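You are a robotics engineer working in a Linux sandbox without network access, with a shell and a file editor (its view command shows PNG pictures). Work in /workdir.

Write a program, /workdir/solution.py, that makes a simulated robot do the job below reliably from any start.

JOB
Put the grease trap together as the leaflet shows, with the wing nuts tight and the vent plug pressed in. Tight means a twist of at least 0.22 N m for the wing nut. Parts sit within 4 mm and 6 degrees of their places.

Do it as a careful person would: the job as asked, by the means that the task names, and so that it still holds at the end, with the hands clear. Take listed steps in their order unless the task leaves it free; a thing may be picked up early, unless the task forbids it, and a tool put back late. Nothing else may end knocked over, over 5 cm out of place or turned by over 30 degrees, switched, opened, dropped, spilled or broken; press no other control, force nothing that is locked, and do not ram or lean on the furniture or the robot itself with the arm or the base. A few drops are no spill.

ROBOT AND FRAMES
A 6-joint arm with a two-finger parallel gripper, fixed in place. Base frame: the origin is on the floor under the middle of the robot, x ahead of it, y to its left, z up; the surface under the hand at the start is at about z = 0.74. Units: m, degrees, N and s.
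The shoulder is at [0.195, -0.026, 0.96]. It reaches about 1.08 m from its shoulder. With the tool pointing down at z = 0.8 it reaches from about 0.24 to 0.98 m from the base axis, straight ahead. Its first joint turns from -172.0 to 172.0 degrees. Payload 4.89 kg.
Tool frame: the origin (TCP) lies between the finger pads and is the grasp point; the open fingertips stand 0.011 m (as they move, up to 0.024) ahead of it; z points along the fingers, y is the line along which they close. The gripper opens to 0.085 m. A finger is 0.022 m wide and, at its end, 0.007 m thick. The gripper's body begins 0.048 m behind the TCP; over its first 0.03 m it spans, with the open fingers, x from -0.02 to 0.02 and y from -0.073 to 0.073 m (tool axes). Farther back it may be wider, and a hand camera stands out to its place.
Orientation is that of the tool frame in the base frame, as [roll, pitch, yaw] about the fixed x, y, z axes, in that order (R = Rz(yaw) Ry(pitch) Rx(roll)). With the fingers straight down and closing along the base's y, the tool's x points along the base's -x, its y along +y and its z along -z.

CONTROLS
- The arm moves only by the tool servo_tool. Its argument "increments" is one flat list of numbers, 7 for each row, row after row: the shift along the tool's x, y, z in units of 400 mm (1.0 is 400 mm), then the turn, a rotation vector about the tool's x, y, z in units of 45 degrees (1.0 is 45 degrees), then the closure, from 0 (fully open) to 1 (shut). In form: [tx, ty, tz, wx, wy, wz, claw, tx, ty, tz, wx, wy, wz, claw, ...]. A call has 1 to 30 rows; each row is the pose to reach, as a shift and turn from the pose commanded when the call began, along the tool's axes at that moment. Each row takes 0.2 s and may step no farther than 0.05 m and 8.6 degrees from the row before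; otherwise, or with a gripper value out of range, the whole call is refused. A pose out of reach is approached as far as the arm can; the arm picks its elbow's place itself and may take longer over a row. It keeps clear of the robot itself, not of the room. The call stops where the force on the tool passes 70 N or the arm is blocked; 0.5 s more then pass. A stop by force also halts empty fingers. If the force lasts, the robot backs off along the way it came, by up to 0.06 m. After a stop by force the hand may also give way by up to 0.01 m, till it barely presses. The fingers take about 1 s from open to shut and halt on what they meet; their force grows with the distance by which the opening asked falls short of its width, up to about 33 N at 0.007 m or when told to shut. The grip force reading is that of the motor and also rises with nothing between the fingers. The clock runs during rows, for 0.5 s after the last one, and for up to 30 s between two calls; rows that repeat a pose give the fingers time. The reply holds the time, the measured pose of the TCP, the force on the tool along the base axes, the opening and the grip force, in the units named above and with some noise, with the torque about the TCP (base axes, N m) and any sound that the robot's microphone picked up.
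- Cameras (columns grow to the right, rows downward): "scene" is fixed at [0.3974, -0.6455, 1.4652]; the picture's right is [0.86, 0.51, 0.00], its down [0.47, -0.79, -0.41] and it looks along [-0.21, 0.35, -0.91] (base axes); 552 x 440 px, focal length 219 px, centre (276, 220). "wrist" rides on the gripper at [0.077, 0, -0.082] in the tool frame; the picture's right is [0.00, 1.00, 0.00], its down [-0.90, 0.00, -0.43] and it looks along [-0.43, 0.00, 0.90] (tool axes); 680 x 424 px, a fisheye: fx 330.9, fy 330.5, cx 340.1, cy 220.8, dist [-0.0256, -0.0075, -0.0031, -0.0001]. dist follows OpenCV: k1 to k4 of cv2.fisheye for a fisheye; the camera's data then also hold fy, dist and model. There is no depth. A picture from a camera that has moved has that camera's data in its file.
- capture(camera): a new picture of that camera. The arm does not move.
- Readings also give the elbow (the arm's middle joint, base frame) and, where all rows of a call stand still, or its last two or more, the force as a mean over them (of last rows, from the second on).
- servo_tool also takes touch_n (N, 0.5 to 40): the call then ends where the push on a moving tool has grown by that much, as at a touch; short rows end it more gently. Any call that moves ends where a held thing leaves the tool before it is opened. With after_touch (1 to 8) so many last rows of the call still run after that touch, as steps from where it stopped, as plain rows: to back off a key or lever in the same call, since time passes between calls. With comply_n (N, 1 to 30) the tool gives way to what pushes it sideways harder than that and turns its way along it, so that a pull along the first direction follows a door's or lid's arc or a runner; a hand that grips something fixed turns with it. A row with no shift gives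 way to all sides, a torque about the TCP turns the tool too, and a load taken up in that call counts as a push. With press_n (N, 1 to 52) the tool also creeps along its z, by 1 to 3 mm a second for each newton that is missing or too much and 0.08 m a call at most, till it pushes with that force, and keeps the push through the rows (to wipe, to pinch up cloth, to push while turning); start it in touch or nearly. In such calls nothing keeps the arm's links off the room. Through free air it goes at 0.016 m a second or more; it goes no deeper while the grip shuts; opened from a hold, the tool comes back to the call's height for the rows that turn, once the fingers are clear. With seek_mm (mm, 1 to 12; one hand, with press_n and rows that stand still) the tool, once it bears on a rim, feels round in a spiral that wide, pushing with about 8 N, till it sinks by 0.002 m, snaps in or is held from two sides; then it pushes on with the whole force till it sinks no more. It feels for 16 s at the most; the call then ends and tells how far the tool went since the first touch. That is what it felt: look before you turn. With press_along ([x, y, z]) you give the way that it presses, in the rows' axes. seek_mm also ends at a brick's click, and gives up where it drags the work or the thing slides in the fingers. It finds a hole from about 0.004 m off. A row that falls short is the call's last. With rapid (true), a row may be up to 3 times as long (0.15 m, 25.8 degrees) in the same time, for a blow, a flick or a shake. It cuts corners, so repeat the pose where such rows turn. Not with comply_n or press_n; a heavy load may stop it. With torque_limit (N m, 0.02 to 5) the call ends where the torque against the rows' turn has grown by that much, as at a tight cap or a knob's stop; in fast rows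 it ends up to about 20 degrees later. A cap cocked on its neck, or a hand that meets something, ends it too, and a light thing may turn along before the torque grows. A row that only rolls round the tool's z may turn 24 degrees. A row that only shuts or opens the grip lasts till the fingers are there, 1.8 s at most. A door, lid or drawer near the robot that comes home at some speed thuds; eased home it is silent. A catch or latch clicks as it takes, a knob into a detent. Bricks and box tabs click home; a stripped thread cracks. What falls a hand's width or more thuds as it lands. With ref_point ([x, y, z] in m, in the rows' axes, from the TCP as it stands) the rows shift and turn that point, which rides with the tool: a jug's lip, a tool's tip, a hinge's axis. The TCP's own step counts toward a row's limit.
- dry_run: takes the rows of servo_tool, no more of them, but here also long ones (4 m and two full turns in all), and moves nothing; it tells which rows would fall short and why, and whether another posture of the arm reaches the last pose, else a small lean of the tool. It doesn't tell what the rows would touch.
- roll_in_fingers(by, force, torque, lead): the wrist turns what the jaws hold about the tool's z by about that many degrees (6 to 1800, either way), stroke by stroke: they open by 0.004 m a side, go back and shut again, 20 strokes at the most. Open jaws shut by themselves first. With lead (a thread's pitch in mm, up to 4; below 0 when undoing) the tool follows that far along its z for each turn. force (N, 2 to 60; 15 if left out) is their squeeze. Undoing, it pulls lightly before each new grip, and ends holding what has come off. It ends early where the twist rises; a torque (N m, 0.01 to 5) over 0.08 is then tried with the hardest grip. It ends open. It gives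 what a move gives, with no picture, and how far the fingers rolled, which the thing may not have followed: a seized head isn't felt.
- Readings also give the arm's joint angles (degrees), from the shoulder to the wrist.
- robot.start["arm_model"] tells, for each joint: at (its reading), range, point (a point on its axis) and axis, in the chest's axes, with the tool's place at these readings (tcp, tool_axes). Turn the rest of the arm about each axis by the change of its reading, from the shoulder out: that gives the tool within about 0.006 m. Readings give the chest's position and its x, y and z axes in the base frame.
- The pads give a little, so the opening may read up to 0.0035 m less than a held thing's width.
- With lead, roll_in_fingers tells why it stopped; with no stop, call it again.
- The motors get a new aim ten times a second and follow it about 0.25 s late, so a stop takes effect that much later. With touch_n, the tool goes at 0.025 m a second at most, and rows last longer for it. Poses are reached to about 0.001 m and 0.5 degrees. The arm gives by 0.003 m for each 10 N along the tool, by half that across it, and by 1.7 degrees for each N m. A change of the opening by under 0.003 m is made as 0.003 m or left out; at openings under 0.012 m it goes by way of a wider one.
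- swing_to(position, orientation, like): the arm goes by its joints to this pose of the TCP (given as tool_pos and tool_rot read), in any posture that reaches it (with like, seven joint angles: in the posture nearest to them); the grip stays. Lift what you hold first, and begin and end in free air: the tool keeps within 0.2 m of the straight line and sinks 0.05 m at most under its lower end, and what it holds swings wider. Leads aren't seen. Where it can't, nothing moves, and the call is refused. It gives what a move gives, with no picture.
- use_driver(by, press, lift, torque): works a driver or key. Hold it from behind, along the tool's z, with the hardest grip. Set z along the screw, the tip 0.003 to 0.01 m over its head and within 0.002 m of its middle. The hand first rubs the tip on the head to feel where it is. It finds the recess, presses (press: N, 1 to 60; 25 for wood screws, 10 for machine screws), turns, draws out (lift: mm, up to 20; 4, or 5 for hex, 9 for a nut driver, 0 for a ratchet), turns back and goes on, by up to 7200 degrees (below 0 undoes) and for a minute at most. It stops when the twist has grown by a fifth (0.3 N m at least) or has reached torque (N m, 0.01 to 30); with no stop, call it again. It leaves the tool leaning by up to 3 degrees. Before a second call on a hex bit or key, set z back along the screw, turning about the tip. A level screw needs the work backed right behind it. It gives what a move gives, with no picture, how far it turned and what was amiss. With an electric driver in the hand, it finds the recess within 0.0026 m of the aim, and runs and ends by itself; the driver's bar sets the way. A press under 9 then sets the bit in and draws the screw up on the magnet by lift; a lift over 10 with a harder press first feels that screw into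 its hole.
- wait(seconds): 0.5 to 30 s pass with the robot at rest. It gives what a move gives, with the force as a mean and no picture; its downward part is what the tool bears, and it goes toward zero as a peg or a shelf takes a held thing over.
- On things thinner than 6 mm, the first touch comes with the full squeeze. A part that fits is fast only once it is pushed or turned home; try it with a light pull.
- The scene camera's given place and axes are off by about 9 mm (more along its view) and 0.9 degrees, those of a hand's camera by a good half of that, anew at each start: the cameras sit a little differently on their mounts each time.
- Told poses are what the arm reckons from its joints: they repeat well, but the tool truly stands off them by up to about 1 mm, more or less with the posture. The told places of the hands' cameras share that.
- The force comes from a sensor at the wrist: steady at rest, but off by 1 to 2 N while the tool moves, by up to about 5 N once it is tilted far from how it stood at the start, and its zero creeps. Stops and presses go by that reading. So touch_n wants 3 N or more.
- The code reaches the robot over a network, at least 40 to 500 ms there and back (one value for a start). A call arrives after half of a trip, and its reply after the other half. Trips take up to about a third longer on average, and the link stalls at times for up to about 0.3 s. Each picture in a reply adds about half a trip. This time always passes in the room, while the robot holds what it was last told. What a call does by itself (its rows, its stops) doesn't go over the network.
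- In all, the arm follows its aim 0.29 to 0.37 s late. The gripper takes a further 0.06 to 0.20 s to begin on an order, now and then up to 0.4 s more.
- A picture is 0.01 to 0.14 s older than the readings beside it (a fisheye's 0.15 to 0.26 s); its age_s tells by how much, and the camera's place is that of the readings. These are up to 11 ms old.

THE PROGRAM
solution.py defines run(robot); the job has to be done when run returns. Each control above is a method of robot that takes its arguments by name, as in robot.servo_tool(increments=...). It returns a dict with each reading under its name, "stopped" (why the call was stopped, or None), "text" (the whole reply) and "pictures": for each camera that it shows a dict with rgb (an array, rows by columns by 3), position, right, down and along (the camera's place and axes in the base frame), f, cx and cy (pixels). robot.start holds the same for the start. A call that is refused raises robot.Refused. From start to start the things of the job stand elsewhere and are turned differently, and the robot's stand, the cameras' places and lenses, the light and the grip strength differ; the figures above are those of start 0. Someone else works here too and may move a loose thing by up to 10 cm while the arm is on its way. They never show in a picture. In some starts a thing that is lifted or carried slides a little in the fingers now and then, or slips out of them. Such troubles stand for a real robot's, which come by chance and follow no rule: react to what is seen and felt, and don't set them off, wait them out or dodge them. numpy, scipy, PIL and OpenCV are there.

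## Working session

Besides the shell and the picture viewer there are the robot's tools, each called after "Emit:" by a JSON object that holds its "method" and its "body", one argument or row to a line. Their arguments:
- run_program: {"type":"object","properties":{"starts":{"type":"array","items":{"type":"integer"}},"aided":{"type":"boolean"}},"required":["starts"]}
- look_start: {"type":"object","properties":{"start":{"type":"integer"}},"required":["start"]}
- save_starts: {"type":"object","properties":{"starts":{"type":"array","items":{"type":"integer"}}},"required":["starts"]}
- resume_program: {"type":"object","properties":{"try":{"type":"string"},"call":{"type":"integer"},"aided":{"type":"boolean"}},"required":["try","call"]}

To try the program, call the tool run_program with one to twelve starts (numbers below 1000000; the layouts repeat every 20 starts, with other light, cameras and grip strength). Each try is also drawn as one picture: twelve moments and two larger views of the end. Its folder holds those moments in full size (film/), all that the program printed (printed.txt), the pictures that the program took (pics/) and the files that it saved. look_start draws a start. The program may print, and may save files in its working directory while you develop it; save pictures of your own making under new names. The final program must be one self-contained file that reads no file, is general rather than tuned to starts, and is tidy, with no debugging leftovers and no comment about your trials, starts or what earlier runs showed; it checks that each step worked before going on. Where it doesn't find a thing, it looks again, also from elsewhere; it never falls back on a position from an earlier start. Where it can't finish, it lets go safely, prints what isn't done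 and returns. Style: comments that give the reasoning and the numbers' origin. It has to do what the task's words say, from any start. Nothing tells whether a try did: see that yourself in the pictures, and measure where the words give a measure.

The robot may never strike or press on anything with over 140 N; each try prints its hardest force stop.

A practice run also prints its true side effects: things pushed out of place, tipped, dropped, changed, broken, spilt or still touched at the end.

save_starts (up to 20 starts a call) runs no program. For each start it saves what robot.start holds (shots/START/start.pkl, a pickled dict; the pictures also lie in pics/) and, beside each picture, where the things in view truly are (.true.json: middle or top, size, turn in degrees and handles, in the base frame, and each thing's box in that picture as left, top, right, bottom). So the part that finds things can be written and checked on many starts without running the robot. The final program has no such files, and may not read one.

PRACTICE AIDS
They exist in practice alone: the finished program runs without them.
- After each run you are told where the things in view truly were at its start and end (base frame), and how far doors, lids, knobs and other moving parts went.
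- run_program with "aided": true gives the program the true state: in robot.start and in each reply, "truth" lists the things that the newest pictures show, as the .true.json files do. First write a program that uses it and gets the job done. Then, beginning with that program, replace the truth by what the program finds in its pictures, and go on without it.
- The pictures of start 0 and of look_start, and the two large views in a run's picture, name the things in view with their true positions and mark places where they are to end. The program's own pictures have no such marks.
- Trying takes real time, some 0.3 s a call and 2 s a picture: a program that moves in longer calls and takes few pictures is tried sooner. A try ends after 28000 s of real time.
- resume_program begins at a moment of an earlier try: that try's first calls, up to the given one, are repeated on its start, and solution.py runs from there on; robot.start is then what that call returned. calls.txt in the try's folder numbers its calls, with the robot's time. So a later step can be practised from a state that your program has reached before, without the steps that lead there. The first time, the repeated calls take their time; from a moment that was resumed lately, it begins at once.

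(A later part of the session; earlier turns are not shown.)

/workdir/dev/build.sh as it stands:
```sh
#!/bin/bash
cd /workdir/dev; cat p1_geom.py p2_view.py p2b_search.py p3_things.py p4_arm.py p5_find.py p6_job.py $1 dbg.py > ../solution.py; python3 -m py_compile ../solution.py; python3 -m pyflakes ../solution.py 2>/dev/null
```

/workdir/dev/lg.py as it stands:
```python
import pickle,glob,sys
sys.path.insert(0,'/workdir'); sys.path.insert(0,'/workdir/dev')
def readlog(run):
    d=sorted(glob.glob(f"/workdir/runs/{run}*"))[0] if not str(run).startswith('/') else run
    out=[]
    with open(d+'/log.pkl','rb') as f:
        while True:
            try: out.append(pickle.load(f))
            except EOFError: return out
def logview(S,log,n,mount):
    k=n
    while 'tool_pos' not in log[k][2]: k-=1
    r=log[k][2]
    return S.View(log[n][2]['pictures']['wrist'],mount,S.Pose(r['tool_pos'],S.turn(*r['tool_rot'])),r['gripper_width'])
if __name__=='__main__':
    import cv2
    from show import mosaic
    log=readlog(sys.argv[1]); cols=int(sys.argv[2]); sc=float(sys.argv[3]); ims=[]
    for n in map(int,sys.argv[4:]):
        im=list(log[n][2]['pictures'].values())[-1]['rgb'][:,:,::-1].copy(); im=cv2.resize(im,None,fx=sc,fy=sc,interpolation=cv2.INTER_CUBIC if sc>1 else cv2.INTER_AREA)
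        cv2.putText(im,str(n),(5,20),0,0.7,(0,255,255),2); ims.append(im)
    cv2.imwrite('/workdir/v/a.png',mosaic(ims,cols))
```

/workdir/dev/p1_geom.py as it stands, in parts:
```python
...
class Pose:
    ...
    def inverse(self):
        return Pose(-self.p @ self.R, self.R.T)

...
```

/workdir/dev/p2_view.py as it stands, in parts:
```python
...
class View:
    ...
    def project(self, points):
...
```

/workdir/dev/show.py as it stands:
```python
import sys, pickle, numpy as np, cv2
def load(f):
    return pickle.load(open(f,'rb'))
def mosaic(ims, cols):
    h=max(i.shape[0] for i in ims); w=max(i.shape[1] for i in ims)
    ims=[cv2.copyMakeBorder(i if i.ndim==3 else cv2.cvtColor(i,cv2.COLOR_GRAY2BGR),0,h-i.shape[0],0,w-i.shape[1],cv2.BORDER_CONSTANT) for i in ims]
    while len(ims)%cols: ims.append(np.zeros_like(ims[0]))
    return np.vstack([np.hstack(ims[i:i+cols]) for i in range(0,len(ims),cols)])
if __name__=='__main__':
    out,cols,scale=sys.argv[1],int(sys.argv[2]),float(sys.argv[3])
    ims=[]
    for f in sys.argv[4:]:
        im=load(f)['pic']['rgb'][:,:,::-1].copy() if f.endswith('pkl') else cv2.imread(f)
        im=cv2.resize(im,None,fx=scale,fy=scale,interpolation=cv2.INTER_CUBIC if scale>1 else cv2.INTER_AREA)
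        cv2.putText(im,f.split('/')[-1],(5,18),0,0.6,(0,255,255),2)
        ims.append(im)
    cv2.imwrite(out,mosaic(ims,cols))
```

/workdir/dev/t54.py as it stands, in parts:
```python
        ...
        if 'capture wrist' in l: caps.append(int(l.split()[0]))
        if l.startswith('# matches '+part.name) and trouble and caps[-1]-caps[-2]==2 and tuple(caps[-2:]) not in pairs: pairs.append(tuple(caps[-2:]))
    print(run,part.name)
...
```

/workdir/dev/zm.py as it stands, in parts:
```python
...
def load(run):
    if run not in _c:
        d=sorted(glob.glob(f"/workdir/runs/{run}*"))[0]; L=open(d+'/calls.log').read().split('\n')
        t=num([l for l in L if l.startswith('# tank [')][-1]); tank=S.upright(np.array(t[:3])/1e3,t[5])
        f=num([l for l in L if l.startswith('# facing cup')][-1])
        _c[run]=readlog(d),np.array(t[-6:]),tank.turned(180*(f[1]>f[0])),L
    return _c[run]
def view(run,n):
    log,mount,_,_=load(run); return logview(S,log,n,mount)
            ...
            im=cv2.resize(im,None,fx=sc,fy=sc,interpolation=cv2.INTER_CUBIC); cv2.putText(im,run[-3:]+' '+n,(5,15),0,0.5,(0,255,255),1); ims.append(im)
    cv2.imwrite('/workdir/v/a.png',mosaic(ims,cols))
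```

```bash
cd /workdir; grep 'DROP\|DONE\|FAILED\|TROUBLE\|REFUSED\|# aside\|out of reach' runs/030*/calls.log | cut -c10-230 | grep -v 'TROUBLE dropped\|DONE.*baffle'; head -8 runs/030_start120/calls.log | cut -c1-150
```

```text
start120/calls.log:# DROP strainer basket [-37.1 52.0 141.9 | -0.00 0.25 -0.07]
start120/calls.log:# TROUBLE no strainer basket was found
start120/calls.log:# FAILED strainer basket no strainer basket was found [('[-37.7 -9.3 -35.0 | 0.', [0.377, -0.598, 0.818], 90)]
start120/calls.log:# DROP skimming cup [10.0 -2.7 117.3 | -0.00 -0.18 0.03]
start120/calls.log:# TROUBLE no skimming cup was found
start120/calls.log:# FAILED skimming cup no skimming cup was found [('[92.3 -2.8 9.0 | 0.00 ', [0.287, -0.692, 0.862], 125)]
start120/calls.log:# DROP outlet pipe [111.6 24.0 136.2 | 0.20 -0.07 0.13]
start120/calls.log:# TROUBLE the outlet pipe couldn't be made out from near by
start120/calls.log:523 t1263.8 r17  p[0.0897, -0.3405, 0.9488] [-180.0, 0.3, 59.1] F[0.3, 0.2, -0.3] M0.01 w0.0851 g0.0 j12.9 out of reach, approached as far as the arm can: row 5 (row 5: the arm would meet the robot's bo
start120/calls.log:663 t1606.2 r17  p[0.0897, -0.342, 0.9482] [-179.9, 0.2, 59.3] F[0.0, 0.1, 0.0] M0.02 w0.0851 g0.1 j12.8 out of reach, approached as far as the arm can: row 5 (row 5: the arm would meet the robot's body
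start120/calls.log:# TROUBLE the outlet pipe couldn't be made out from near by
start120/calls.log:760 t1841.7 r17  p[0.09, -0.3417, 0.9492] [179.8, 0.1, 58.5] F[0.1, -0.2, -0.3] M0.0 w0.0851 g0.0 j13.3 out of reach, approached as far as the arm can: row 5 (row 5: the arm would meet the robot's body;
start120/calls.log:# TROUBLE the outlet pipe couldn't be made out from near by
start120/calls.log:1033 t2507.6 r17  p[0.0899, -0.3409, 0.9487] [179.9, -0.1, 59.6] F[0.0, 0.1, 0.4] M0.03 w0.0851 g0.0 j12.2 out of reach, approached as far as the arm can: row 5 (row 5: the arm would meet the robot's bo
start120/calls.log:# TROUBLE the outlet pipe couldn't be made out from near by
start120/calls.log:1178 t2863.2 r17  p[0.0898, -0.3404, 0.9487] [179.9, -0.2, 58.5] F[-0.7, 0.2, 0.4] M0.02 w0.0851 g0.1 j13.3 out of reach, approached as far as the arm can: row 5 (row 5: the arm would meet the robot's b
start120/calls.log:# TROUBLE the outlet pipe couldn't be made out from near by
start120/calls.log:# TROUBLE no outlet pipe was found
start120/calls.log:# FAILED outlet pipe no outlet pipe was found [('[106.0 39.3 -20.0 | 0.', [0.306, -0.732, 0.833], 5)]
start120/calls.log:# DROP inlet pipe [-86.8 27.6 106.9 | -0.09 0.09 -0.04]
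start120/calls.log:# aside cost 9.2  [458.6 -563.8 873.3 | 51.13 -0.17 132.06] [456.8 -565.4 882.0 | 180.00 20.00 42.06] [0.0 0.0 0.0 | 180.00 -20.00 90.00] tilt after 11
start120/calls.log:# DONE inlet pipe
start248/calls.log:# DROP strainer basket [-47.1 44.7 141.4 | 0.10 0.15 0.21]
start248/calls.log:# TROUBLE no strainer basket was found
start248/calls.log:# FAILED strainer basket no strainer basket was found [('[-26.3 0.7 11.0 | 0.00', [0.617, -0.087, 0.864], 69)]
start248/calls.log:# DROP skimming cup [-8.0 3.8 117.3 | 0.10 -0.05 0.11]
start248/calls.log:# TROUBLE no skimming cup was found
start248/calls.log:# FAILED skimming cup no skimming cup was found [('[41.6 21.2 -1.0 | 0.00', [0.683, -0.113, 0.852], 0)]
start248/calls.log:# DROP outlet pipe [146.7 16.2 136.1 | 0.20 0.18 -0.09]
start248/calls.log:# aside cost 27.0  [840.1 -161.0 756.5 | 86.68 0.02 56.04] [836.3 -158.5 770.9 | 180.00 -20.00 146.04] [0.0 0.0 0.0 | 180.00 60.00 150.00] tilt after 7
start248/calls.log:# DONE outlet pipe
start248/calls.log:# DROP inlet pipe [-133.3 -30.2 105.6 | -0.10 -0.00 -0.03]
start248/calls.log:# aside cost 9.8  [352.8 90.6 757.3 | 88.69 0.02 -50.69] [351.1 89.2 767.3 | 180.00 -50.00 39.31] [0.0 0.0 0.0 | 180.00 30.00 150.00] tilt after 9
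start248/calls.log:329 t839.8 r30 {'touch_n': 5} p[0.3514, 0.0888, 0.9902] [-180.0, -50.1, 39.3] F[1.5, 1.0, 0.8] M-0.01 w0.0521 g0.0 j56.0 out of reach, approached as far as the arm can: row 5 (row 5: the arm would meet 
start248/calls.log:# TROUBLE the hand has no room over the inlet pipe
start248/calls.log:# aside cost 11.2  [353.1 90.1 756.8 | 88.91 -0.05 -49.80] [356.6 93.1 771.6 | 180.00 20.00 -139.80] [0.0 0.0 0.0 | 180.00 -60.00 30.00] tilt after 9
start248/calls.log:337 t866.8 r30 {'touch_n': 5} p[0.3569, 0.093, 0.8663] [179.8, 20.1, -139.8] F[1.3, 0.2, 0.4] M0.04 w0.0521 g0.0 j-63.8 out of reach, approached as far as the arm can: row 17 (row 17: the arm would meet
start248/calls.log:# TROUBLE the hand has no room over the inlet pipe
start248/calls.log:347 t895.1 r19  p[0.2062, -0.1286, 0.9814] [179.2, -0.8, 169.9] F[0.2, 0.3, 0.0] M0.02 w0.0852 g0.0 j-73.8 out of reach, approached as far as the arm can: row 13 (row 13: the arm would meet the robot's 
start248/calls.log:349 t896.5 r14  p[0.206, -0.1274, 0.9804] [179.3, -0.8, 168.8] F[0.5, -0.3, 0.4] M0.02 w0.0852 g0.1 j-72.7 out of reach, approached as far as the arm can: row 1 (row 1: the arm would meet the robot's bo
start248/calls.log:# aside cost 18.9  [352.8 90.4 756.8 | 89.66 0.01 -49.90] [356.3 93.4 771.6 | 180.00 -20.00 40.10] [0.0 0.0 0.0 | 180.00 60.00 150.00] tilt after 10
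start248/calls.log:373 t968.5 r30 {'touch_n': 5} p[0.3566, 0.0938, 0.867] [179.9, -20.3, 40.3] F[1.0, 0.1, 0.7] M0.04 w0.0521 g0.1 j116.2 out of reach, approached as far as the arm can: row 17 (row 17: the arm would meet 
start248/calls.log:# TROUBLE the hand has no room over the inlet pipe
start248/calls.log:# aside cost 29.7  [352.6 90.7 757.3 | 88.64 0.00 -51.78] [350.9 89.4 780.2 | -180.00 50.00 -141.78] [0.0 0.0 0.0 | 180.00 -30.00 60.00] tilt after 9
start248/calls.log:379 t985.2 r18  p[0.342, 0.0906, 1.0003] [175.8, 37.3, -155.0] F[1.3, 0.6, 0.4] M-0.03 w0.0852 g0.1 j-79.1 out of reach, approached as far as the arm can: row 12 (row 12: the arm would meet the robot's 
start248/calls.log:# TROUBLE the arm was stopped: row 12 (row 12: the arm would meet the robot's body; short by 0.003 m and 6.0 degrees)
start248/calls.log:# aside cost 29.1  [352.6 90.7 757.5 | 88.90 0.01 -50.93] [350.9 89.3 780.2 | -180.00 50.00 -140.93] [0.0 0.0 0.0 | 180.00 -30.00 60.00] tilt after 9
start248/calls.log:385 t1002.1 r18  p[0.3428, 0.0907, 1.0004] [175.2, 37.5, -155.2] F[1.4, 0.5, 0.2] M-0.02 w0.0852 g0.1 j-79.5 out of reach, approached as far as the arm can: row 12 (row 12: the arm would meet the robot'
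start248/calls.log:# TROUBLE the arm was stopped: row 12 (row 12: the arm would meet the robot's body; short by 0.003 m and 6.0 degrees)
start248/calls.log:# aside cost 30.2  [352.6 90.6 757.0 | 89.55 0.01 -50.72] [350.9 89.3 780.2 | -180.00 50.00 -140.72] [0.0 0.0 0.0 | 180.00 -30.00 60.00] tilt after 10
start248/calls.log:391 t1018.6 r18  p[0.3421, 0.0899, 1.0005] [175.4, 37.5, -155.0] F[1.0, 1.0, -0.1] M-0.05 w0.0852 g0.0 j-80.1 out of reach, approached as far as the arm can: row 12 (row 12: the arm would meet the robot
start248/calls.log:# TROUBLE the arm was stopped: row 12 (row 12: the arm would meet the robot's body; short by 0.003 m and 6.0 degrees)
start248/calls.log:# aside cost 30.9  [352.8 90.4 756.7 | 89.67 0.00 -50.36] [351.2 89.0 780.2 | 180.00 50.00 -140.36] [0.0 0.0 0.0 | 180.00 -30.00 60.00] tilt after 10
start248/calls.log:397 t1034.9 r18  p[0.3427, 0.0905, 1.0006] [175.2, 37.5, -154.8] F[1.3, 0.6, 0.5] M-0.02 w0.0852 g0.1 j-80.0 out of reach, approached as far as the arm can: row 12 (row 12: the arm would meet the robot'
start248/calls.log:# TROUBLE the arm was stopped: row 12 (row 12: the arm would meet the robot's body; short by 0.003 m and 6.0 degrees)
start248/calls.log:# FAILED inlet pipe the arm was stopped: row 12 (row 12: the arm would meet the robot's body; short by 0.003 m and 6.0 degrees) [('[-339.4 -5.7 -96.0 | 0', [0.374, 0.108, 0.757], 90)]
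start249/calls.log:# DROP strainer basket [-0.5 37.9 141.6 | 0.10 -0.03 -179.89]
start249/calls.log:# TROUBLE no strainer basket was found
start249/calls.log:# FAILED strainer basket no strainer basket was found [('[45.5 -0.5 12.0 | 0.00', [0.526, 0.429, 0.865], 50)]
start249/calls.log:# DROP skimming cup [1.8 -21.7 116.6 | 0.20 0.02 -179.89]
start249/calls.log:# aside cost 5.4  [547.6 546.2 877.1 | 51.61 -0.42 165.20] [546.7 543.0 885.3 | -180.00 -10.00 -104.80] [0.0 0.0 0.0 | 180.00 30.00 -150.00] tilt after 12
start249/calls.log:# TROUBLE the skimming cup didn't go into its place
start249/calls.log:# TROUBLE the skimming cup didn't go into its place
start249/calls.log:# TROUBLE the skimming cup didn't go into its place
start249/calls.log:# TROUBLE the skimming cup didn't go into its place
start249/calls.log:# TROUBLE the skimming cup didn't go into its place
start249/calls.log:# TROUBLE the skimming cup didn't go into its place
start249/calls.log:# TROUBLE the skimming cup didn't go into its place
start249/calls.log:# FAILED held skimming cup the skimming cup didn't go into its place
start250/calls.log:# TROUBLE the yellow baffle slipped out
start250/calls.log:# DROP strainer basket [-19.3 36.1 142.2 | -0.00 0.03 0.17]
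start250/calls.log:# TROUBLE no strainer basket was found
start250/calls.log:# FAILED strainer basket no strainer basket was found [('[-53.3 0.5 12.0 | 0.00', [0.503, -0.003, 0.865], 61)]
start250/calls.log:# DROP skimming cup [63.0 24.6 117.2 | 0.20 -0.14 -0.03]
start250/calls.log:# aside cost 48.3  [558.3 29.1 849.1 | 83.23 0.00 -80.41] [563.0 29.9 864.7 | 180.00 10.00 -170.41] [0.0 0.0 0.0 | 180.00 -60.00 30.00] tilt after 13
start250/calls.log:# DONE skimming cup
start250/calls.log:# DROP outlet pipe [101.6 19.5 136.2 | 0.20 -0.04 0.01]
start250/calls.log:# TROUBLE the outlet pipe couldn't be made out from near by
start250/calls.log:611 t1613.8 r18  p[0.2419, -0.0312, 1.0038] [179.0, -1.8, -164.2] F[0.4, 1.0, 0.3] M0.01 w0.0853 g0.1 j-69.6 out of reach, approached as far as the arm can: row 9 (row 9: the arm would meet the robot's 
start250/calls.log:613 t1615.4 r12  p[0.242, -0.0314, 1.0038] [179.0, -1.7, -164.2] F[0.7, 0.6, 0.7] M0.01 w0.0853 g0.0 j-69.7 out of reach, approached as far as the arm can: row 1 (row 1: the arm would meet the robot's b
start250/calls.log:# TROUBLE the outlet pipe couldn't be made out from near by
start250/calls.log:# TROUBLE the outlet pipe couldn't be made out from near by
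start250/calls.log:# TROUBLE the outlet pipe couldn't be made out from near by
start250/calls.log:# TROUBLE the outlet pipe couldn't be made out from near by
start250/calls.log:# TROUBLE no outlet pipe was found
start250/calls.log:# FAILED outlet pipe no outlet pipe was found [('[99.5 42.1 3.0 | 0.00 ', [0.648, 0.061, 0.856], 35)]
start250/calls.log:# DROP inlet pipe [-141.6 -5.6 106.4 | 0.10 0.17 0.01]
start250/calls.log:# TROUBLE the inlet pipe couldn't be made out from near by
start250/calls.log:# TROUBLE the inlet pipe couldn't be made out from near by
start250/calls.log:# TROUBLE the inlet pipe couldn't be made out from near by
start250/calls.log:# TROUBLE the inlet pipe couldn't be made out from near by
start250/calls.log:# TROUBLE the inlet pipe couldn't be made out from near by
start250/calls.log:# TROUBLE the inlet pipe couldn't be made out from near by
start250/calls.log:# TROUBLE the inlet pipe couldn't be made out from near by
start250/calls.log:# FAILED inlet pipe the inlet pipe couldn't be made out from near by [('[-166.3 9.0 -85.0 | 0.', [0.39, -0.011, 0.768], 6)]
start251/calls.log:# TROUBLE the blue baffle slipped out
start251/calls.log:# DROP strainer basket [-70.8 54.8 141.1 | -0.30 0.04 -0.17]
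start251/calls.log:# TROUBLE no strainer basket was found
start251/calls.log:# FAILED strainer basket no strainer basket was found [('[-40.4 -1.9 -3.0 | 0.0', [0.416, 0.441, 0.85], 89)]
start251/calls.log:# DROP skimming cup [50.5 37.2 117.0 | 0.10 -0.03 -0.17]
start251/calls.log:# aside cost 21.6  [492.8 497.0 856.3 | 57.80 -0.34 76.27] [493.2 496.9 866.4 | 180.00 -30.00 166.27] [0.0 0.0 0.0 | 180.00 20.00 180.00] tilt after 8
start251/calls.log:# DONE skimming cup
start251/calls.log:# DROP outlet pipe [80.8 -21.1 136.0 | 0.10 -0.27 0.04]
start251/calls.log:250 t682.1 r12  p[0.2146, 0.3478, 1.0389] [-179.9, -3.2, -40.2] F[0.4, 0.2, -0.1] M0.01 w0.0851 g0.1 j-92.2 out of reach, approached as far as the arm can: row 4 (row 4: the arm would meet the robot's b
start251/calls.log:252 t683.7 r17  p[0.2135, 0.3478, 1.0383] [-180.0, -3.2, -40.7] F[0.9, 0.1, -0.3] M-0.01 w0.0851 g0.1 j-91.6 out of reach, approached as far as the arm can: row 1 (row 1: the arm would meet the robot's 
start251/calls.log:302 t809.5 r12  p[0.2136, 0.3472, 1.0384] [-179.9, -3.0, -40.1] F[-0.1, -0.2, -0.1] M0.0 w0.0851 g0.0 j-92.4 out of reach, approached as far as the arm can: row 4 (row 4: the arm would meet the robot's 
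start251/calls.log:304 t811.1 r17  p[0.2136, 0.3474, 1.0383] [-179.9, -3.0, -40.1] F[-0.1, 0.0, -0.2] M-0.01 w0.0851 g0.0 j-92.4 out of reach, approached as far as the arm can: row 1 (row 1: the arm would meet the robot's
start251/calls.log:346 t916.0 r12  p[0.2146, 0.3472, 1.0391] [-179.9, -3.2, -40.0] F[0.0, -0.3, 0.2] M0.01 w0.0851 g0.1 j-92.5 out of reach, approached as far as the arm can: row 4 (row 4: the arm would meet the robot's b
start251/calls.log:348 t917.7 r17  p[0.2139, 0.3476, 1.038] [-180.0, -3.2, -40.5] F[-0.8, -0.2, -0.4] M0.02 w0.0851 g0.1 j-91.8 out of reach, approached as far as the arm can: row 1 (row 1: the arm would meet the robot's 
start251/calls.log:394 t1034.9 r12  p[0.2141, 0.3482, 1.0387] [-180.0, -3.2, -40.1] F[-0.6, -0.3, -1.0] M0.03 w0.0851 g0.0 j-92.3 out of reach, approached as far as the arm can: row 4 (row 4: the arm would meet the robot'
start251/calls.log:396 t1036.4 r17  p[0.2142, 0.3483, 1.0387] [179.9, -3.2, -40.1] F[-0.4, -0.1, -0.9] M0.02 w0.0851 g0.0 j-92.2 out of reach, approached as far as the arm can: row 1 (row 1: the arm would meet the robot's
start251/calls.log:# TROUBLE the outlet pipe couldn't be made out from near by
start251/calls.log:439 t1142.1 r13  p[0.2169, 0.3481, 1.0414] [-179.9, -3.1, -40.6] F[0.4, 0.0, 0.2] M0.02 w0.0851 g0.0 j-92.1 out of reach, approached as far as the arm can: row 4 (row 4: the arm would meet the robot's b
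start251/calls.log:441 t1143.7 r17  p[0.2158, 0.3468, 1.0405] [180.0, -3.2, -41.1] F[0.5, -0.3, 0.0] M0.03 w0.0851 g0.1 j-91.6 out of reach, approached as far as the arm can: row 1 (row 1: the arm would meet the robot's b
start251/calls.log:491 t1271.7 r12  p[0.2141, 0.3474, 1.0381] [-179.8, -3.2, -39.9] F[-0.5, -0.4, -0.9] M0.02 w0.0851 g0.1 j-92.5 out of reach, approached as far as the arm can: row 4 (row 4: the arm would meet the robot'
start251/calls.log:493 t1273.4 r17  p[0.2142, 0.3476, 1.0381] [-179.8, -3.2, -39.9] F[-0.6, -0.3, -0.6] M0.02 w0.0851 g0.1 j-92.5 out of reach, approached as far as the arm can: row 1 (row 1: the arm would meet the robot'
start251/calls.log:547 t1416.2 r12  p[0.2147, 0.3478, 1.0392] [-179.9, -2.9, -39.9] F[-0.2, -0.1, 0.6] M0.03 w0.0851 g0.1 j-92.7 out of reach, approached as far as the arm can: row 4 (row 4: the arm would meet the robot's
start251/calls.log:549 t1417.8 r17  p[0.2141, 0.3472, 1.0381] [-179.9, -2.9, -40.4] F[-0.7, 0.0, -0.2] M0.03 w0.0851 g0.0 j-92.2 out of reach, approached as far as the arm can: row 1 (row 1: the arm would meet the robot's
< truncated lines 120-156 >
...roached as far as the arm can: row 1 (row 1: the arm would meet the robot
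start251/calls.log:1340 t3393.4 r12  p[0.2142, 0.3484, 1.0389] [-180.0, -3.2, -40.2] F[0.1, -0.8, 0.2] M0.03 w0.0851 g0.1 j-92.1 out of reach, approached as far as the arm can: row 4 (row 4: the arm would meet the robot's
start251/calls.log:1342 t3395.1 r17  p[0.2143, 0.3473, 1.0392] [-180.0, -3.3, -40.7] F[0.0, 0.0, 0.6] M0.02 w0.0851 g0.1 j-91.7 out of reach, approached as far as the arm can: row 1 (row 1: the arm would meet the robot's 
start251/calls.log:1348 t3411.2 r24  p[0.2393, 0.0855, 0.9686] [180.0, -0.4, -99.2] F[-0.6, -1.4, -1.0] M0.01 w0.0851 g0.0 j-97.1 out of reach, approached as far as the arm can: row 19 (row 19: the arm would meet the robo
start251/calls.log:1350 t3412.8 r15  p[0.2394, 0.0854, 0.9687] [180.0, -0.5, -99.2] F[-0.2, -1.5, -0.6] M0.01 w0.0851 g0.1 j-97.0 out of reach, approached as far as the arm can: row 1 (row 1: the arm would meet the robot'
start251/calls.log:1392 t3520.3 r12  p[0.2148, 0.3471, 1.039] [-179.8, -3.1, -40.0] F[-1.6, -0.2, -0.1] M0.02 w0.0851 g0.0 j-92.6 out of reach, approached as far as the arm can: row 4 (row 4: the arm would meet the robot'
start251/calls.log:1394 t3522.0 r17  p[0.2149, 0.3473, 1.039] [-179.9, -3.1, -40.0] F[-1.1, -0.5, -0.2] M0.03 w0.0851 g0.0 j-92.6 out of reach, approached as far as the arm can: row 1 (row 1: the arm would meet the robot'
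start251/calls.log:# TROUBLE the outlet pipe couldn't be made out from near by
start251/calls.log:# FAILED outlet pipe the outlet pipe couldn't be made out from near by [('[83.3 -41.6 8.0 | 0.00', [0.516, 0.524, 0.861], 76)]
start251/calls.log:# DROP inlet pipe [-110.8 -28.7 106.1 | 0.00 0.25 -0.16]
start251/calls.log:# aside cost 66.1  [347.9 365.4 758.6 | 93.46 0.06 -39.72] [345.5 362.5 767.2 | 180.00 -60.00 50.28] [0.0 0.0 0.0 | 180.00 30.00 180.00] tilt after 3
start251/calls.log:1422 t3590.6 r30  p[0.3183, 0.3252, 1.0] [173.5, -55.6, 71.2] F[-0.1, 0.8, 1.6] M-0.03 w0.0848 g0.0 j132.1 out of reach, approached as far as the arm can: row 30 (row 30: the arm would meet the robot's 
start251/calls.log:# TROUBLE the arm was stopped: row 30 (row 30: the arm would meet the robot's body; short by 0.002 m and 5.0 degrees)
start251/calls.log:1438 t3646.3 r22  p[0.2481, 0.0729, 0.9616] [180.0, 0.0, -96.6] F[-0.5, -1.5, 0.4] M0.02 w0.0848 g0.1 j-103.9 out of reach, approached as far as the arm can: row 17 (row 17: the arm would meet the robot
start251/calls.log:1440 t3647.9 r16  p[0.2481, 0.0728, 0.9617] [179.9, -0.1, -96.7] F[-0.5, -1.3, 0.0] M0.02 w0.0848 g0.1 j-103.6 out of reach, approached as far as the arm can: row 1 (row 1: the arm would meet the robot'
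start251/calls.log:1458 t3697.2 r24  p[0.0282, 0.3692, 0.9809] [-179.6, -1.0, 176.7] F[-0.3, -1.1, 0.2] M0.01 w0.0848 g0.2 j76.4 out of reach, approached as far as the arm can: row 17 (row 17: the arm would meet the robot
start251/calls.log:1460 t3698.9 r14  p[0.0282, 0.3692, 0.981] [-179.6, -1.1, 176.7] F[-0.2, -1.4, -0.1] M0.01 w0.0848 g0.0 j76.3 out of reach, approached as far as the arm can: row 1 (row 1: the arm would meet the robot's
start251/calls.log:# aside cost 9.5  [-57.7 296.2 761.4 | 83.76 0.13 45.44] [-56.2 294.6 770.5 | 180.00 -50.00 135.44] [0.0 0.0 0.0 | 180.00 30.00 180.00] tilt after 4
start251/calls.log:1462 t3701.2 r14  p[0.0282, 0.3692, 0.981] [-179.6, -1.1, 176.7] F[-0.3, -1.4, 0.2] M0.02 w0.0848 g0.1 j76.3 out of reach, approached as far as the arm can: row 1 (row 1: the arm would meet the robot's 
start251/calls.log:# TROUBLE the arm was stopped: row 1 (row 1: the arm would meet the robot's body; short by 0.019 m and 0.0 degrees)
start251/calls.log:1463 t3703.0 r3  p[0.0282, 0.3692, 0.981] [-179.6, -1.1, 176.7] F[-0.3, -1.4, 0.1] M0.02 w0.0521 g0.1 j76.3 out of reach, approached as far as the arm can: row 1 (row 1: the arm would meet the robot's b
start251/calls.log:1464 t3704.3 r10  p[0.0282, 0.3692, 0.981] [-179.6, -1.1, 176.7] F[-0.2, -1.1, -0.2] M0.02 w0.0521 g0.1 j76.3 out of reach, approached as far as the arm can: row 1 (row 1: the arm would meet the robot's
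start251/calls.log:1466 t3706.5 r17  p[0.0282, 0.3692, 0.981] [-179.6, -1.1, 176.7] F[-0.1, -1.5, 0.3] M0.02 w0.0848 g0.1 j76.3 out of reach, approached as far as the arm can: row 1 (row 1: the arm would meet the robot's 
start251/calls.log:# aside cost 18.2  [-62.7 352.9 754.1 | 95.80 0.09 141.48] [-65.5 349.4 770.0 | 180.00 20.00 51.48] [0.0 0.0 0.0 | -180.00 -60.00 90.00] tilt after 16
start251/calls.log:1468 t3708.8 r30  p[0.0282, 0.3692, 0.981] [-179.6, -1.1, 176.7] F[-0.1, -1.3, -0.1] M0.02 w0.0848 g0.1 j76.3 out of reach, approached as far as the arm can: row 1 (row 1: the arm would meet the robot's
start251/calls.log:# TROUBLE the arm was stopped: row 1 (row 1: the arm would meet the robot's body; short by 0.019 m and 0.0 degrees)
start251/calls.log:1469 t3709.9 r3  p[0.0282, 0.3692, 0.981] [-179.6, -1.1, 176.7] F[-0.1, -1.1, -0.1] M0.02 w0.0848 g0.1 j76.3 out of reach, approached as far as the arm can: row 1 (row 1: the arm would meet the robot's 
start251/calls.log:1470 t3711.3 r9  p[0.0282, 0.3692, 0.981] [-179.6, -1.1, 176.7] F[0.0, -1.3, 0.0] M0.01 w0.0848 g0.1 j76.3 out of reach, approached as far as the arm can: row 1 (row 1: the arm would meet the robot's bo
start251/calls.log:1472 t3712.9 r16  p[0.0282, 0.3692, 0.981] [-179.6, -1.1, 176.7] F[-0.2, -1.2, 0.4] M0.01 w0.0848 g0.1 j76.3 out of reach, approached as far as the arm can: row 1 (row 1: the arm would meet the robot's 
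start251/calls.log:1474 t3715.3 r17  p[0.0431, 0.3658, 0.9843] [-179.6, -1.1, -179.9] F[0.0, -0.4, -0.3] M0.0 w0.0848 g0.0 j70.4 out of reach, approached as far as the arm can: row 2 (row 2: the arm would meet the robot's
start251/calls.log:1476 t3716.8 r16  p[0.0431, 0.3659, 0.9843] [-179.6, -1.1, -179.9] F[0.1, -0.5, 0.0] M0.01 w0.0848 g0.1 j70.4 out of reach, approached as far as the arm can: row 1 (row 1: the arm would meet the robot's
start251/calls.log:1494 t3761.8 r12  p[0.2135, 0.3479, 1.0377] [-179.6, -3.2, -40.1] F[0.0, -0.9, 0.1] M0.03 w0.0848 g0.0 j-92.2 out of reach, approached as far as the arm can: row 4 (row 4: the arm would meet the robot's
start251/calls.log:1496 t3763.4 r17  p[0.2136, 0.348, 1.0378] [-179.7, -3.2, -40.1] F[-0.2, -0.8, 0.2] M0.03 w0.0848 g0.1 j-92.2 out of reach, approached as far as the arm can: row 1 (row 1: the arm would meet the robot's
start251/calls.log:1518 t3821.7 r19  p[0.0081, 0.3748, 0.9828] [-179.0, -0.7, -166.7] F[0.5, -1.3, -0.6] M0.01 w0.0848 g0.0 j63.7 out of reach, approached as far as the arm can: row 12 (row 12: the arm would meet the robo
start251/calls.log:1520 t3823.3 r14  p[0.0083, 0.3747, 0.9829] [-179.1, -0.8, -166.6] F[0.5, -1.1, -0.5] M0.01 w0.0848 g0.0 j63.5 out of reach, approached as far as the arm can: row 1 (row 1: the arm would meet the robot'
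start251/calls.log:1522 t3825.5 r17  p[0.0485, 0.3657, 0.993] [-179.3, -1.4, -159.7] F[-0.2, -0.6, 0.8] M0.01 w0.0848 g0.0 j49.6 out of reach, approached as far as the arm can: row 2 (row 2: the arm would meet the robot's
start251/calls.log:1524 t3827.0 r16  p[0.0484, 0.3658, 0.9928] [-179.2, -1.3, -159.8] F[-0.1, -0.6, 0.8] M0.01 w0.0848 g0.1 j49.8 out of reach, approached as far as the arm can: row 1 (row 1: the arm would meet the robot'
start251/calls.log:1542 t3872.1 r12  p[0.2139, 0.3474, 1.0378] [-179.8, -3.3, -40.3] F[0.6, -1.3, 0.7] M0.02 w0.0848 g0.1 j-92.0 out of reach, approached as far as the arm can: row 4 (row 4: the arm would meet the robot's
start251/calls.log:1544 t3873.7 r17  p[0.214, 0.348, 1.0377] [-179.9, -3.3, -40.3] F[0.3, -1.1, 0.4] M0.02 w0.0848 g0.0 j-91.9 out of reach, approached as far as the arm can: row 1 (row 1: the arm would meet the robot's b
start251/calls.log:1566 t3933.9 r24  p[0.0288, 0.369, 0.9795] [-179.5, -0.9, 175.6] F[-0.2, -0.1, 1.1] M0.02 w0.0848 g0.0 j77.5 out of reach, approached as far as the arm can: row 17 (row 17: the arm would meet the robot'
start251/calls.log:1568 t3935.5 r14  p[0.0289, 0.3689, 0.9795] [-179.5, -1.0, 175.7] F[-0.1, -0.1, 1.1] M0.02 w0.0848 g0.0 j77.3 out of reach, approached as far as the arm can: row 1 (row 1: the arm would meet the robot's
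start251/calls.log:1570 t3937.9 r18  p[0.0428, 0.3654, 0.9839] [-179.6, -1.0, 179.0] F[0.0, -0.5, 0.3] M0.02 w0.0848 g0.1 j71.6 out of reach, approached as far as the arm can: row 2 (row 2: the arm would meet the robot's 
start251/calls.log:1572 t3939.4 r16  p[0.0428, 0.3655, 0.9838] [-179.6, -1.0, 178.9] F[-0.3, -0.9, 0.0] M0.02 w0.0848 g0.1 j71.7 out of reach, approached as far as the arm can: row 1 (row 1: the arm would meet the robot's
start251/calls.log:1574 t3941.8 r16  p[0.0428, 0.3655, 0.9839] [-179.6, -1.0, 178.9] F[-0.3, -0.5, -0.1] M0.02 w0.0848 g0.0 j71.7 out of reach, approached as far as the arm can: row 1 (row 1: the arm would meet the robot'
start251/calls.log:1576 t3943.4 r12  p[0.0428, 0.3655, 0.9839] [-179.6, -1.0, 178.9] F[-0.1, -0.6, 0.3] M0.02 w0.0848 g0.0 j71.7 out of reach, approached as far as the arm can: row 1 (row 1: the arm would meet the robot's
start251/calls.log:1594 t3988.5 r12  p[0.2135, 0.3474, 1.0378] [-179.8, -3.0, -40.1] F[0.0, -0.8, -0.3] M0.03 w0.0848 g0.2 j-92.4 out of reach, approached as far as the arm can: row 4 (row 4: the arm would meet the robot'
start251/calls.log:1596 t3990.2 r17  p[0.2136, 0.3476, 1.0378] [-179.9, -3.0, -40.1] F[0.0, -0.9, -0.2] M0.03 w0.0848 g0.0 j-92.3 out of reach, approached as far as the arm can: row 1 (row 1: the arm would meet the robot'
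start251/calls.log:# aside cost 38.6  [134.0 227.8 745.0 | 108.04 -1.08 135.71] [133.0 226.7 766.1 | 180.00 -30.00 -134.29] [0.0 0.0 0.0 | 180.00 60.00 180.00] tilt after 18
start251/calls.log:1598 t3992.4 r18  p[0.2126, 0.3457, 1.0369] [179.8, -3.3, -41.2] F[-0.6, -1.2, 0.3] M0.02 w0.0848 g0.1 j-91.1 out of reach, approached as far as the arm can: row 1 (row 1: the arm would meet the robot's
start251/calls.log:# TROUBLE the arm was stopped: row 1 (row 1: the arm would meet the robot's body; short by 0.004 m and 2.0 degrees)
start251/calls.log:1600 t3995.5 r10  p[0.2126, 0.3457, 1.037] [179.8, -3.4, -41.7] F[-0.1, -1.9, 0.2] M0.03 w0.0521 g0.0 j-90.6 out of reach, approached as far as the arm can: row 1 (row 1: the arm would meet the robot's 
start251/calls.log:1602 t3997.8 r19  p[0.2126, 0.3457, 1.0369] [179.8, -3.4, -41.7] F[-0.3, -2.1, 0.1] M0.03 w0.0848 g0.0 j-90.6 out of reach, approached as far as the arm can: row 1 (row 1: the arm would meet the robot's
start251/calls.log:# aside cost 43.9  [134.4 227.1 745.8 | 111.58 0.26 134.72] [133.5 226.1 766.1 | 180.00 -30.00 -135.28] [0.0 0.0 0.0 | 180.00 60.00 180.00] tilt after 22
start251/calls.log:1604 t4000.2 r18  p[0.2126, 0.3457, 1.037] [179.8, -3.4, -41.7] F[-0.2, -1.8, 0.3] M0.02 w0.0848 g0.0 j-90.6 out of reach, approached as far as the arm can: row 1 (row 1: the arm would meet the robot's 
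start251/calls.log:# TROUBLE the arm was stopped: row 1 (row 1: the arm would meet the robot's body; short by 0.006 m and 4.0 degrees)
start251/calls.log:1606 t4003.2 r10  p[0.2126, 0.3457, 1.037] [179.8, -3.4, -41.7] F[0.2, -1.9, 0.3] M0.02 w0.0521 g0.0 j-90.6 out of reach, approached as far as the arm can: row 1 (row 1: the arm would meet the robot's b
start251/calls.log:1608 t4005.4 r17  p[0.2126, 0.3457, 1.0369] [179.8, -3.4, -41.7] F[-0.1, -1.8, 0.2] M0.03 w0.0848 g0.0 j-90.6 out of reach, approached as far as the arm can: row 1 (row 1: the arm would meet the robot's
start251/calls.log:# aside cost 43.6  [134.3 227.2 745.8 | 111.42 0.22 134.90] [133.4 226.3 766.1 | -180.00 -30.00 -135.10] [0.0 0.0 0.0 | 180.00 60.00 180.00] tilt after 21
start251/calls.log:1610 t4007.8 r18  p[0.2126, 0.3457, 1.037] [179.8, -3.4, -41.7] F[-0.3, -1.9, 0.3] M0.02 w0.0848 g0.1 j-90.6 out of reach, approached as far as the arm can: row 1 (row 1: the arm would meet the robot's 
start251/calls.log:# TROUBLE the arm was stopped: row 1 (row 1: the arm would meet the robot's body; short by 0.006 m and 4.0 degrees)
start251/calls.log:1612 t4010.9 r10  p[0.2126, 0.3457, 1.037] [179.8, -3.4, -41.7] F[-0.2, -1.6, 0.1] M0.03 w0.0521 g0.1 j-90.6 out of reach, approached as far as the arm can: row 1 (row 1: the arm would meet the robot's 
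start251/calls.log:1614 t4013.1 r17  p[0.2126, 0.3457, 1.0369] [179.8, -3.4, -41.7] F[-0.2, -1.7, 0.3] M0.02 w0.0848 g0.1 j-90.6 out of reach, approached as far as the arm can: row 1 (row 1: the arm would meet the robot's
start251/calls.log:# aside cost 46.8  [133.7 226.8 743.5 | 112.04 0.19 135.11] [132.7 225.9 766.1 | 180.00 -30.00 -134.89] [0.0 0.0 0.0 | 180.00 60.00 180.00] tilt after 22
start251/calls.log:1616 t4015.7 r18  p[0.2126, 0.3457, 1.037] [179.8, -3.4, -41.7] F[-0.2, -1.7, 0.0] M0.02 w0.0848 g0.0 j-90.6 out of reach, approached as far as the arm can: row 1 (row 1: the arm would meet the robot's 
start251/calls.log:# TROUBLE the arm was stopped: row 1 (row 1: the arm would meet the robot's body; short by 0.006 m and 4.0 degrees)
start251/calls.log:# FAILED inlet pipe the arm was stopped: row 1 (row 1: the arm would meet the robot's body; short by 0.006 m and 4.0 degrees) [('[-102.5 -36.1 -9.0 | 0', [0.412, 0.37, 0.844], 25)]
start252/calls.log:# DROP strainer basket [11.1 42.5 142.2 | 0.20 -0.06 179.82]
start252/calls.log:# TROUBLE no strainer basket was found
start252/calls.log:# FAILED strainer basket no strainer basket was found [('[48.2 -5.0 9.0 | 0.00 ', [0.643, -0.06, 0.862], 67)]
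start252/calls.log:# DROP skimming cup [41.7 -35.7 116.9 | -0.10 -0.22 179.82]
start252/calls.log:# aside cost 5.1  [751.6 -21.0 874.4 | 50.23 0.15 100.03] [746.3 -22.0 882.7 | 180.00 0.00 -169.97] [0.0 0.0 0.0 | 180.00 40.00 150.00] tilt after 10
start252/calls.log:# TROUBLE the skimming cup didn't go into its place
start252/calls.log:# TROUBLE the skimming cup didn't go into its place
start252/calls.log:# TROUBLE the skimming cup didn't go into its place
start252/calls.log:# TROUBLE the skimming cup didn't go into its place
start252/calls.log:# TROUBLE the skimming cup didn't go into its place
start252/calls.log:# TROUBLE the skimming cup didn't go into its place
start252/calls.log:# TROUBLE the skimming cup didn't go into its place
start252/calls.log:# FAILED held skimming cup the skimming cup didn't go into its place
1 t1.7 r5  p[-0.1388, -0.7681, 1.094] [179.9, 0.0, -175.0] F[-0.35, 0.13, 0.01] M0.0 w0.0851 g0.1 j-119.2 
2 t3.5 r5  p[-0.0715, -0.783, 1.0939] [179.9, 0.0, -169.8] F[-0.22, 0.05, 0.33] M0.0 w0.0851 g0.1 j-119.5 
3 t5.2 r5  p[-0.0026, -0.7907, 1.0943] [179.9, -0.1, -164.9] F[-0.35, 0.07, 0.18] M0.0 w0.0851 g0.1 j-119.2 
4 t7.0 r5  p[0.0668, -0.7939, 1.0943] [179.9, 0.0, -159.9] F[-0.41, 0.22, 0.07] M0.0 w0.0851 g0.1 j-119.3 
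# tank? [('[354.4 -637.5 858.8 | 0.00 0.00 42.57]', (1.0), 160)]
5 t12.6 r16  p[0.371, -0.669, 1.1081] [180.0, -14.9, 115.1] F[-0.23, -0.09, -0.17] M-0.01 w0.0851 g0.0 j-9.4 
6 capture wrist real11 
# tank above ('[352.0 -635.3 844.2 | 0.00 0.00 43.25]', (1.0), 196)
```

```bash
cd /workdir/dev; ./build.sh; cat > t56.py <<'EOF'
# the three near views that in_tank took after each deliberate drop, with the truth
from zm import *
import pickle
cases=[]
for st in 120,248,249,250,251,252:
    run='030_start%d'%st; log,mount,tank,L=load(run)
    caps=[]; part=None
    for l in L:
        if l.startswith('# DROP'): part=l[7:].split(' [')[0]; caps=[]
        if part and 'capture wrist' in l: caps.append(int(l.split()[0]))
        if part and l.startswith('# matches'):
            if len(caps)==3:
                tr=[t for n in caps for t in log[n][2].get('truth') or [] if part in t['name']]
                if tr:
                    t=tr[-1]; cases.append((run,part,caps,np.array(t['centre']),t['tilt'],[(p,m,o) for n in caps for v in [view(run,n)] for p,m,o in [(v.picture,v.tool.p,v.tool.R)]],mount,(tank.p,tank.R)))
                    print(run,part,caps,(tank.inverse()(t['centre'])*1e3).round(),t['tilt'],sorted(re.findall(r'\((\d\.\d+)\), (\d+)',l))[::-1][:3])
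                part=None
            caps=[]
pickle.dump(cases,open('intank.pkl','wb'))
ims=[]
for run,part,caps,c,tilt,_,_,_ in cases:
    for n in caps[:2]:
        v=view(run,n); u=v.project(c[None])[0].round().astype(int); h=110
        im=cv2.copyMakeBorder(v.picture['rgb'][:,:,::-1].copy(),400,400,400,400,0)[u[1]+400-h:u[1]+400+h,u[0]+400-h:u[0]+400+h].copy()
        cv2.putText(im,run[-3:]+' '+part[:6],(5,15),0,0.5,(0,255,255),1); ims.append(im)
cv2.imwrite('/workdir/v/a.png',mosaic(ims,6))
EOF
python3 t56.py
```

```text
030_start120 strainer basket [105, 107, 109] [-38.  -9. -35.] 90 [('0.68', '830'), ('0.61', '870'), ('0.61', '830')]
030_start120 skimming cup [176, 178, 180] [92. -3.  9.] 125 []
030_start120 outlet pipe [247, 249, 251] [106.  39. -20.] 5 [('0.58', '468'), ('0.54', '460'), ('0.54', '460')]
030_start120 inlet pipe [1467, 1469, 1471] [-99.  22.   5.] 55 [('0.65', '372'), ('0.56', '394'), ('0.56', '393')]
030_start248 strainer basket [106, 108, 110] [-26.   0.  11.] 69 [('0.51', '827'), ('0.46', '870'), ('0.46', '870')]
030_start248 skimming cup [177, 179, 181] [42. 21. -1.] 0 [('0.89', '460'), ('0.89', '460')]
030_start248 inlet pipe [307, 309, 311] [-337.    3.  -96.] 90 [('0.54', '390'), ('0.47', '396'), ('0.46', '378')]
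030_start249 strainer basket [104, 106, 108] [46. -0. 12.] 50 [('0.49', '797'), ('0.49', '432'), ('0.47', '825')]
030_start249 skimming cup [175, 177, 179] [-46. -21.   4.] 52 [('0.81', '341'), ('0.77', '342'), ('0.77', '341')]
030_start250 strainer basket [100, 102, 104] [-53.   0.  12.] 61 [('0.47', '744'), ('0.45', '800'), ('0.45', '800')]
030_start250 skimming cup [171, 173, 175] [40. 26. -7.] 83 [('0.73', '338'), ('0.72', '338'), ('0.7', '338')]
030_start250 outlet pipe [233, 235, 237] [100.  42.   3.] 35 [('0.43', '233'), ('0.42', '495')]
030_start251 strainer basket [101, 103, 105] [-41.  -2.  -3.] 89 [('0.54', '794'), ('0.52', '830'), ('0.51', '870')]
030_start251 skimming cup [172, 174, 176] [ 39. -11. -15.] 57 [('0.78', '339'), ('0.78', '338'), ('0.77', '336')]
030_start251 outlet pipe [233, 235, 237] [ 83. -42.   8.] 76 [('0.59', '492'), ('0.59', '492'), ('0.57', '495')]
030_start251 inlet pipe [1429, 1431, 1433] [-103.  -36.   -9.] 25 [('0.52', '392'), ('0.52', '390'), ('0.48', '395')]
030_start252 strainer basket [115, 117, 119] [48. -5.  9.] 67 [('0.47', '830'), ('0.47', '830'), ('0.45', '428')]
030_start252 skimming cup [186, 188, 190] [-40. -24.   0.] 51 [('0.79', '326'), ('0.79', '326'), ('0.55', '319')]
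```

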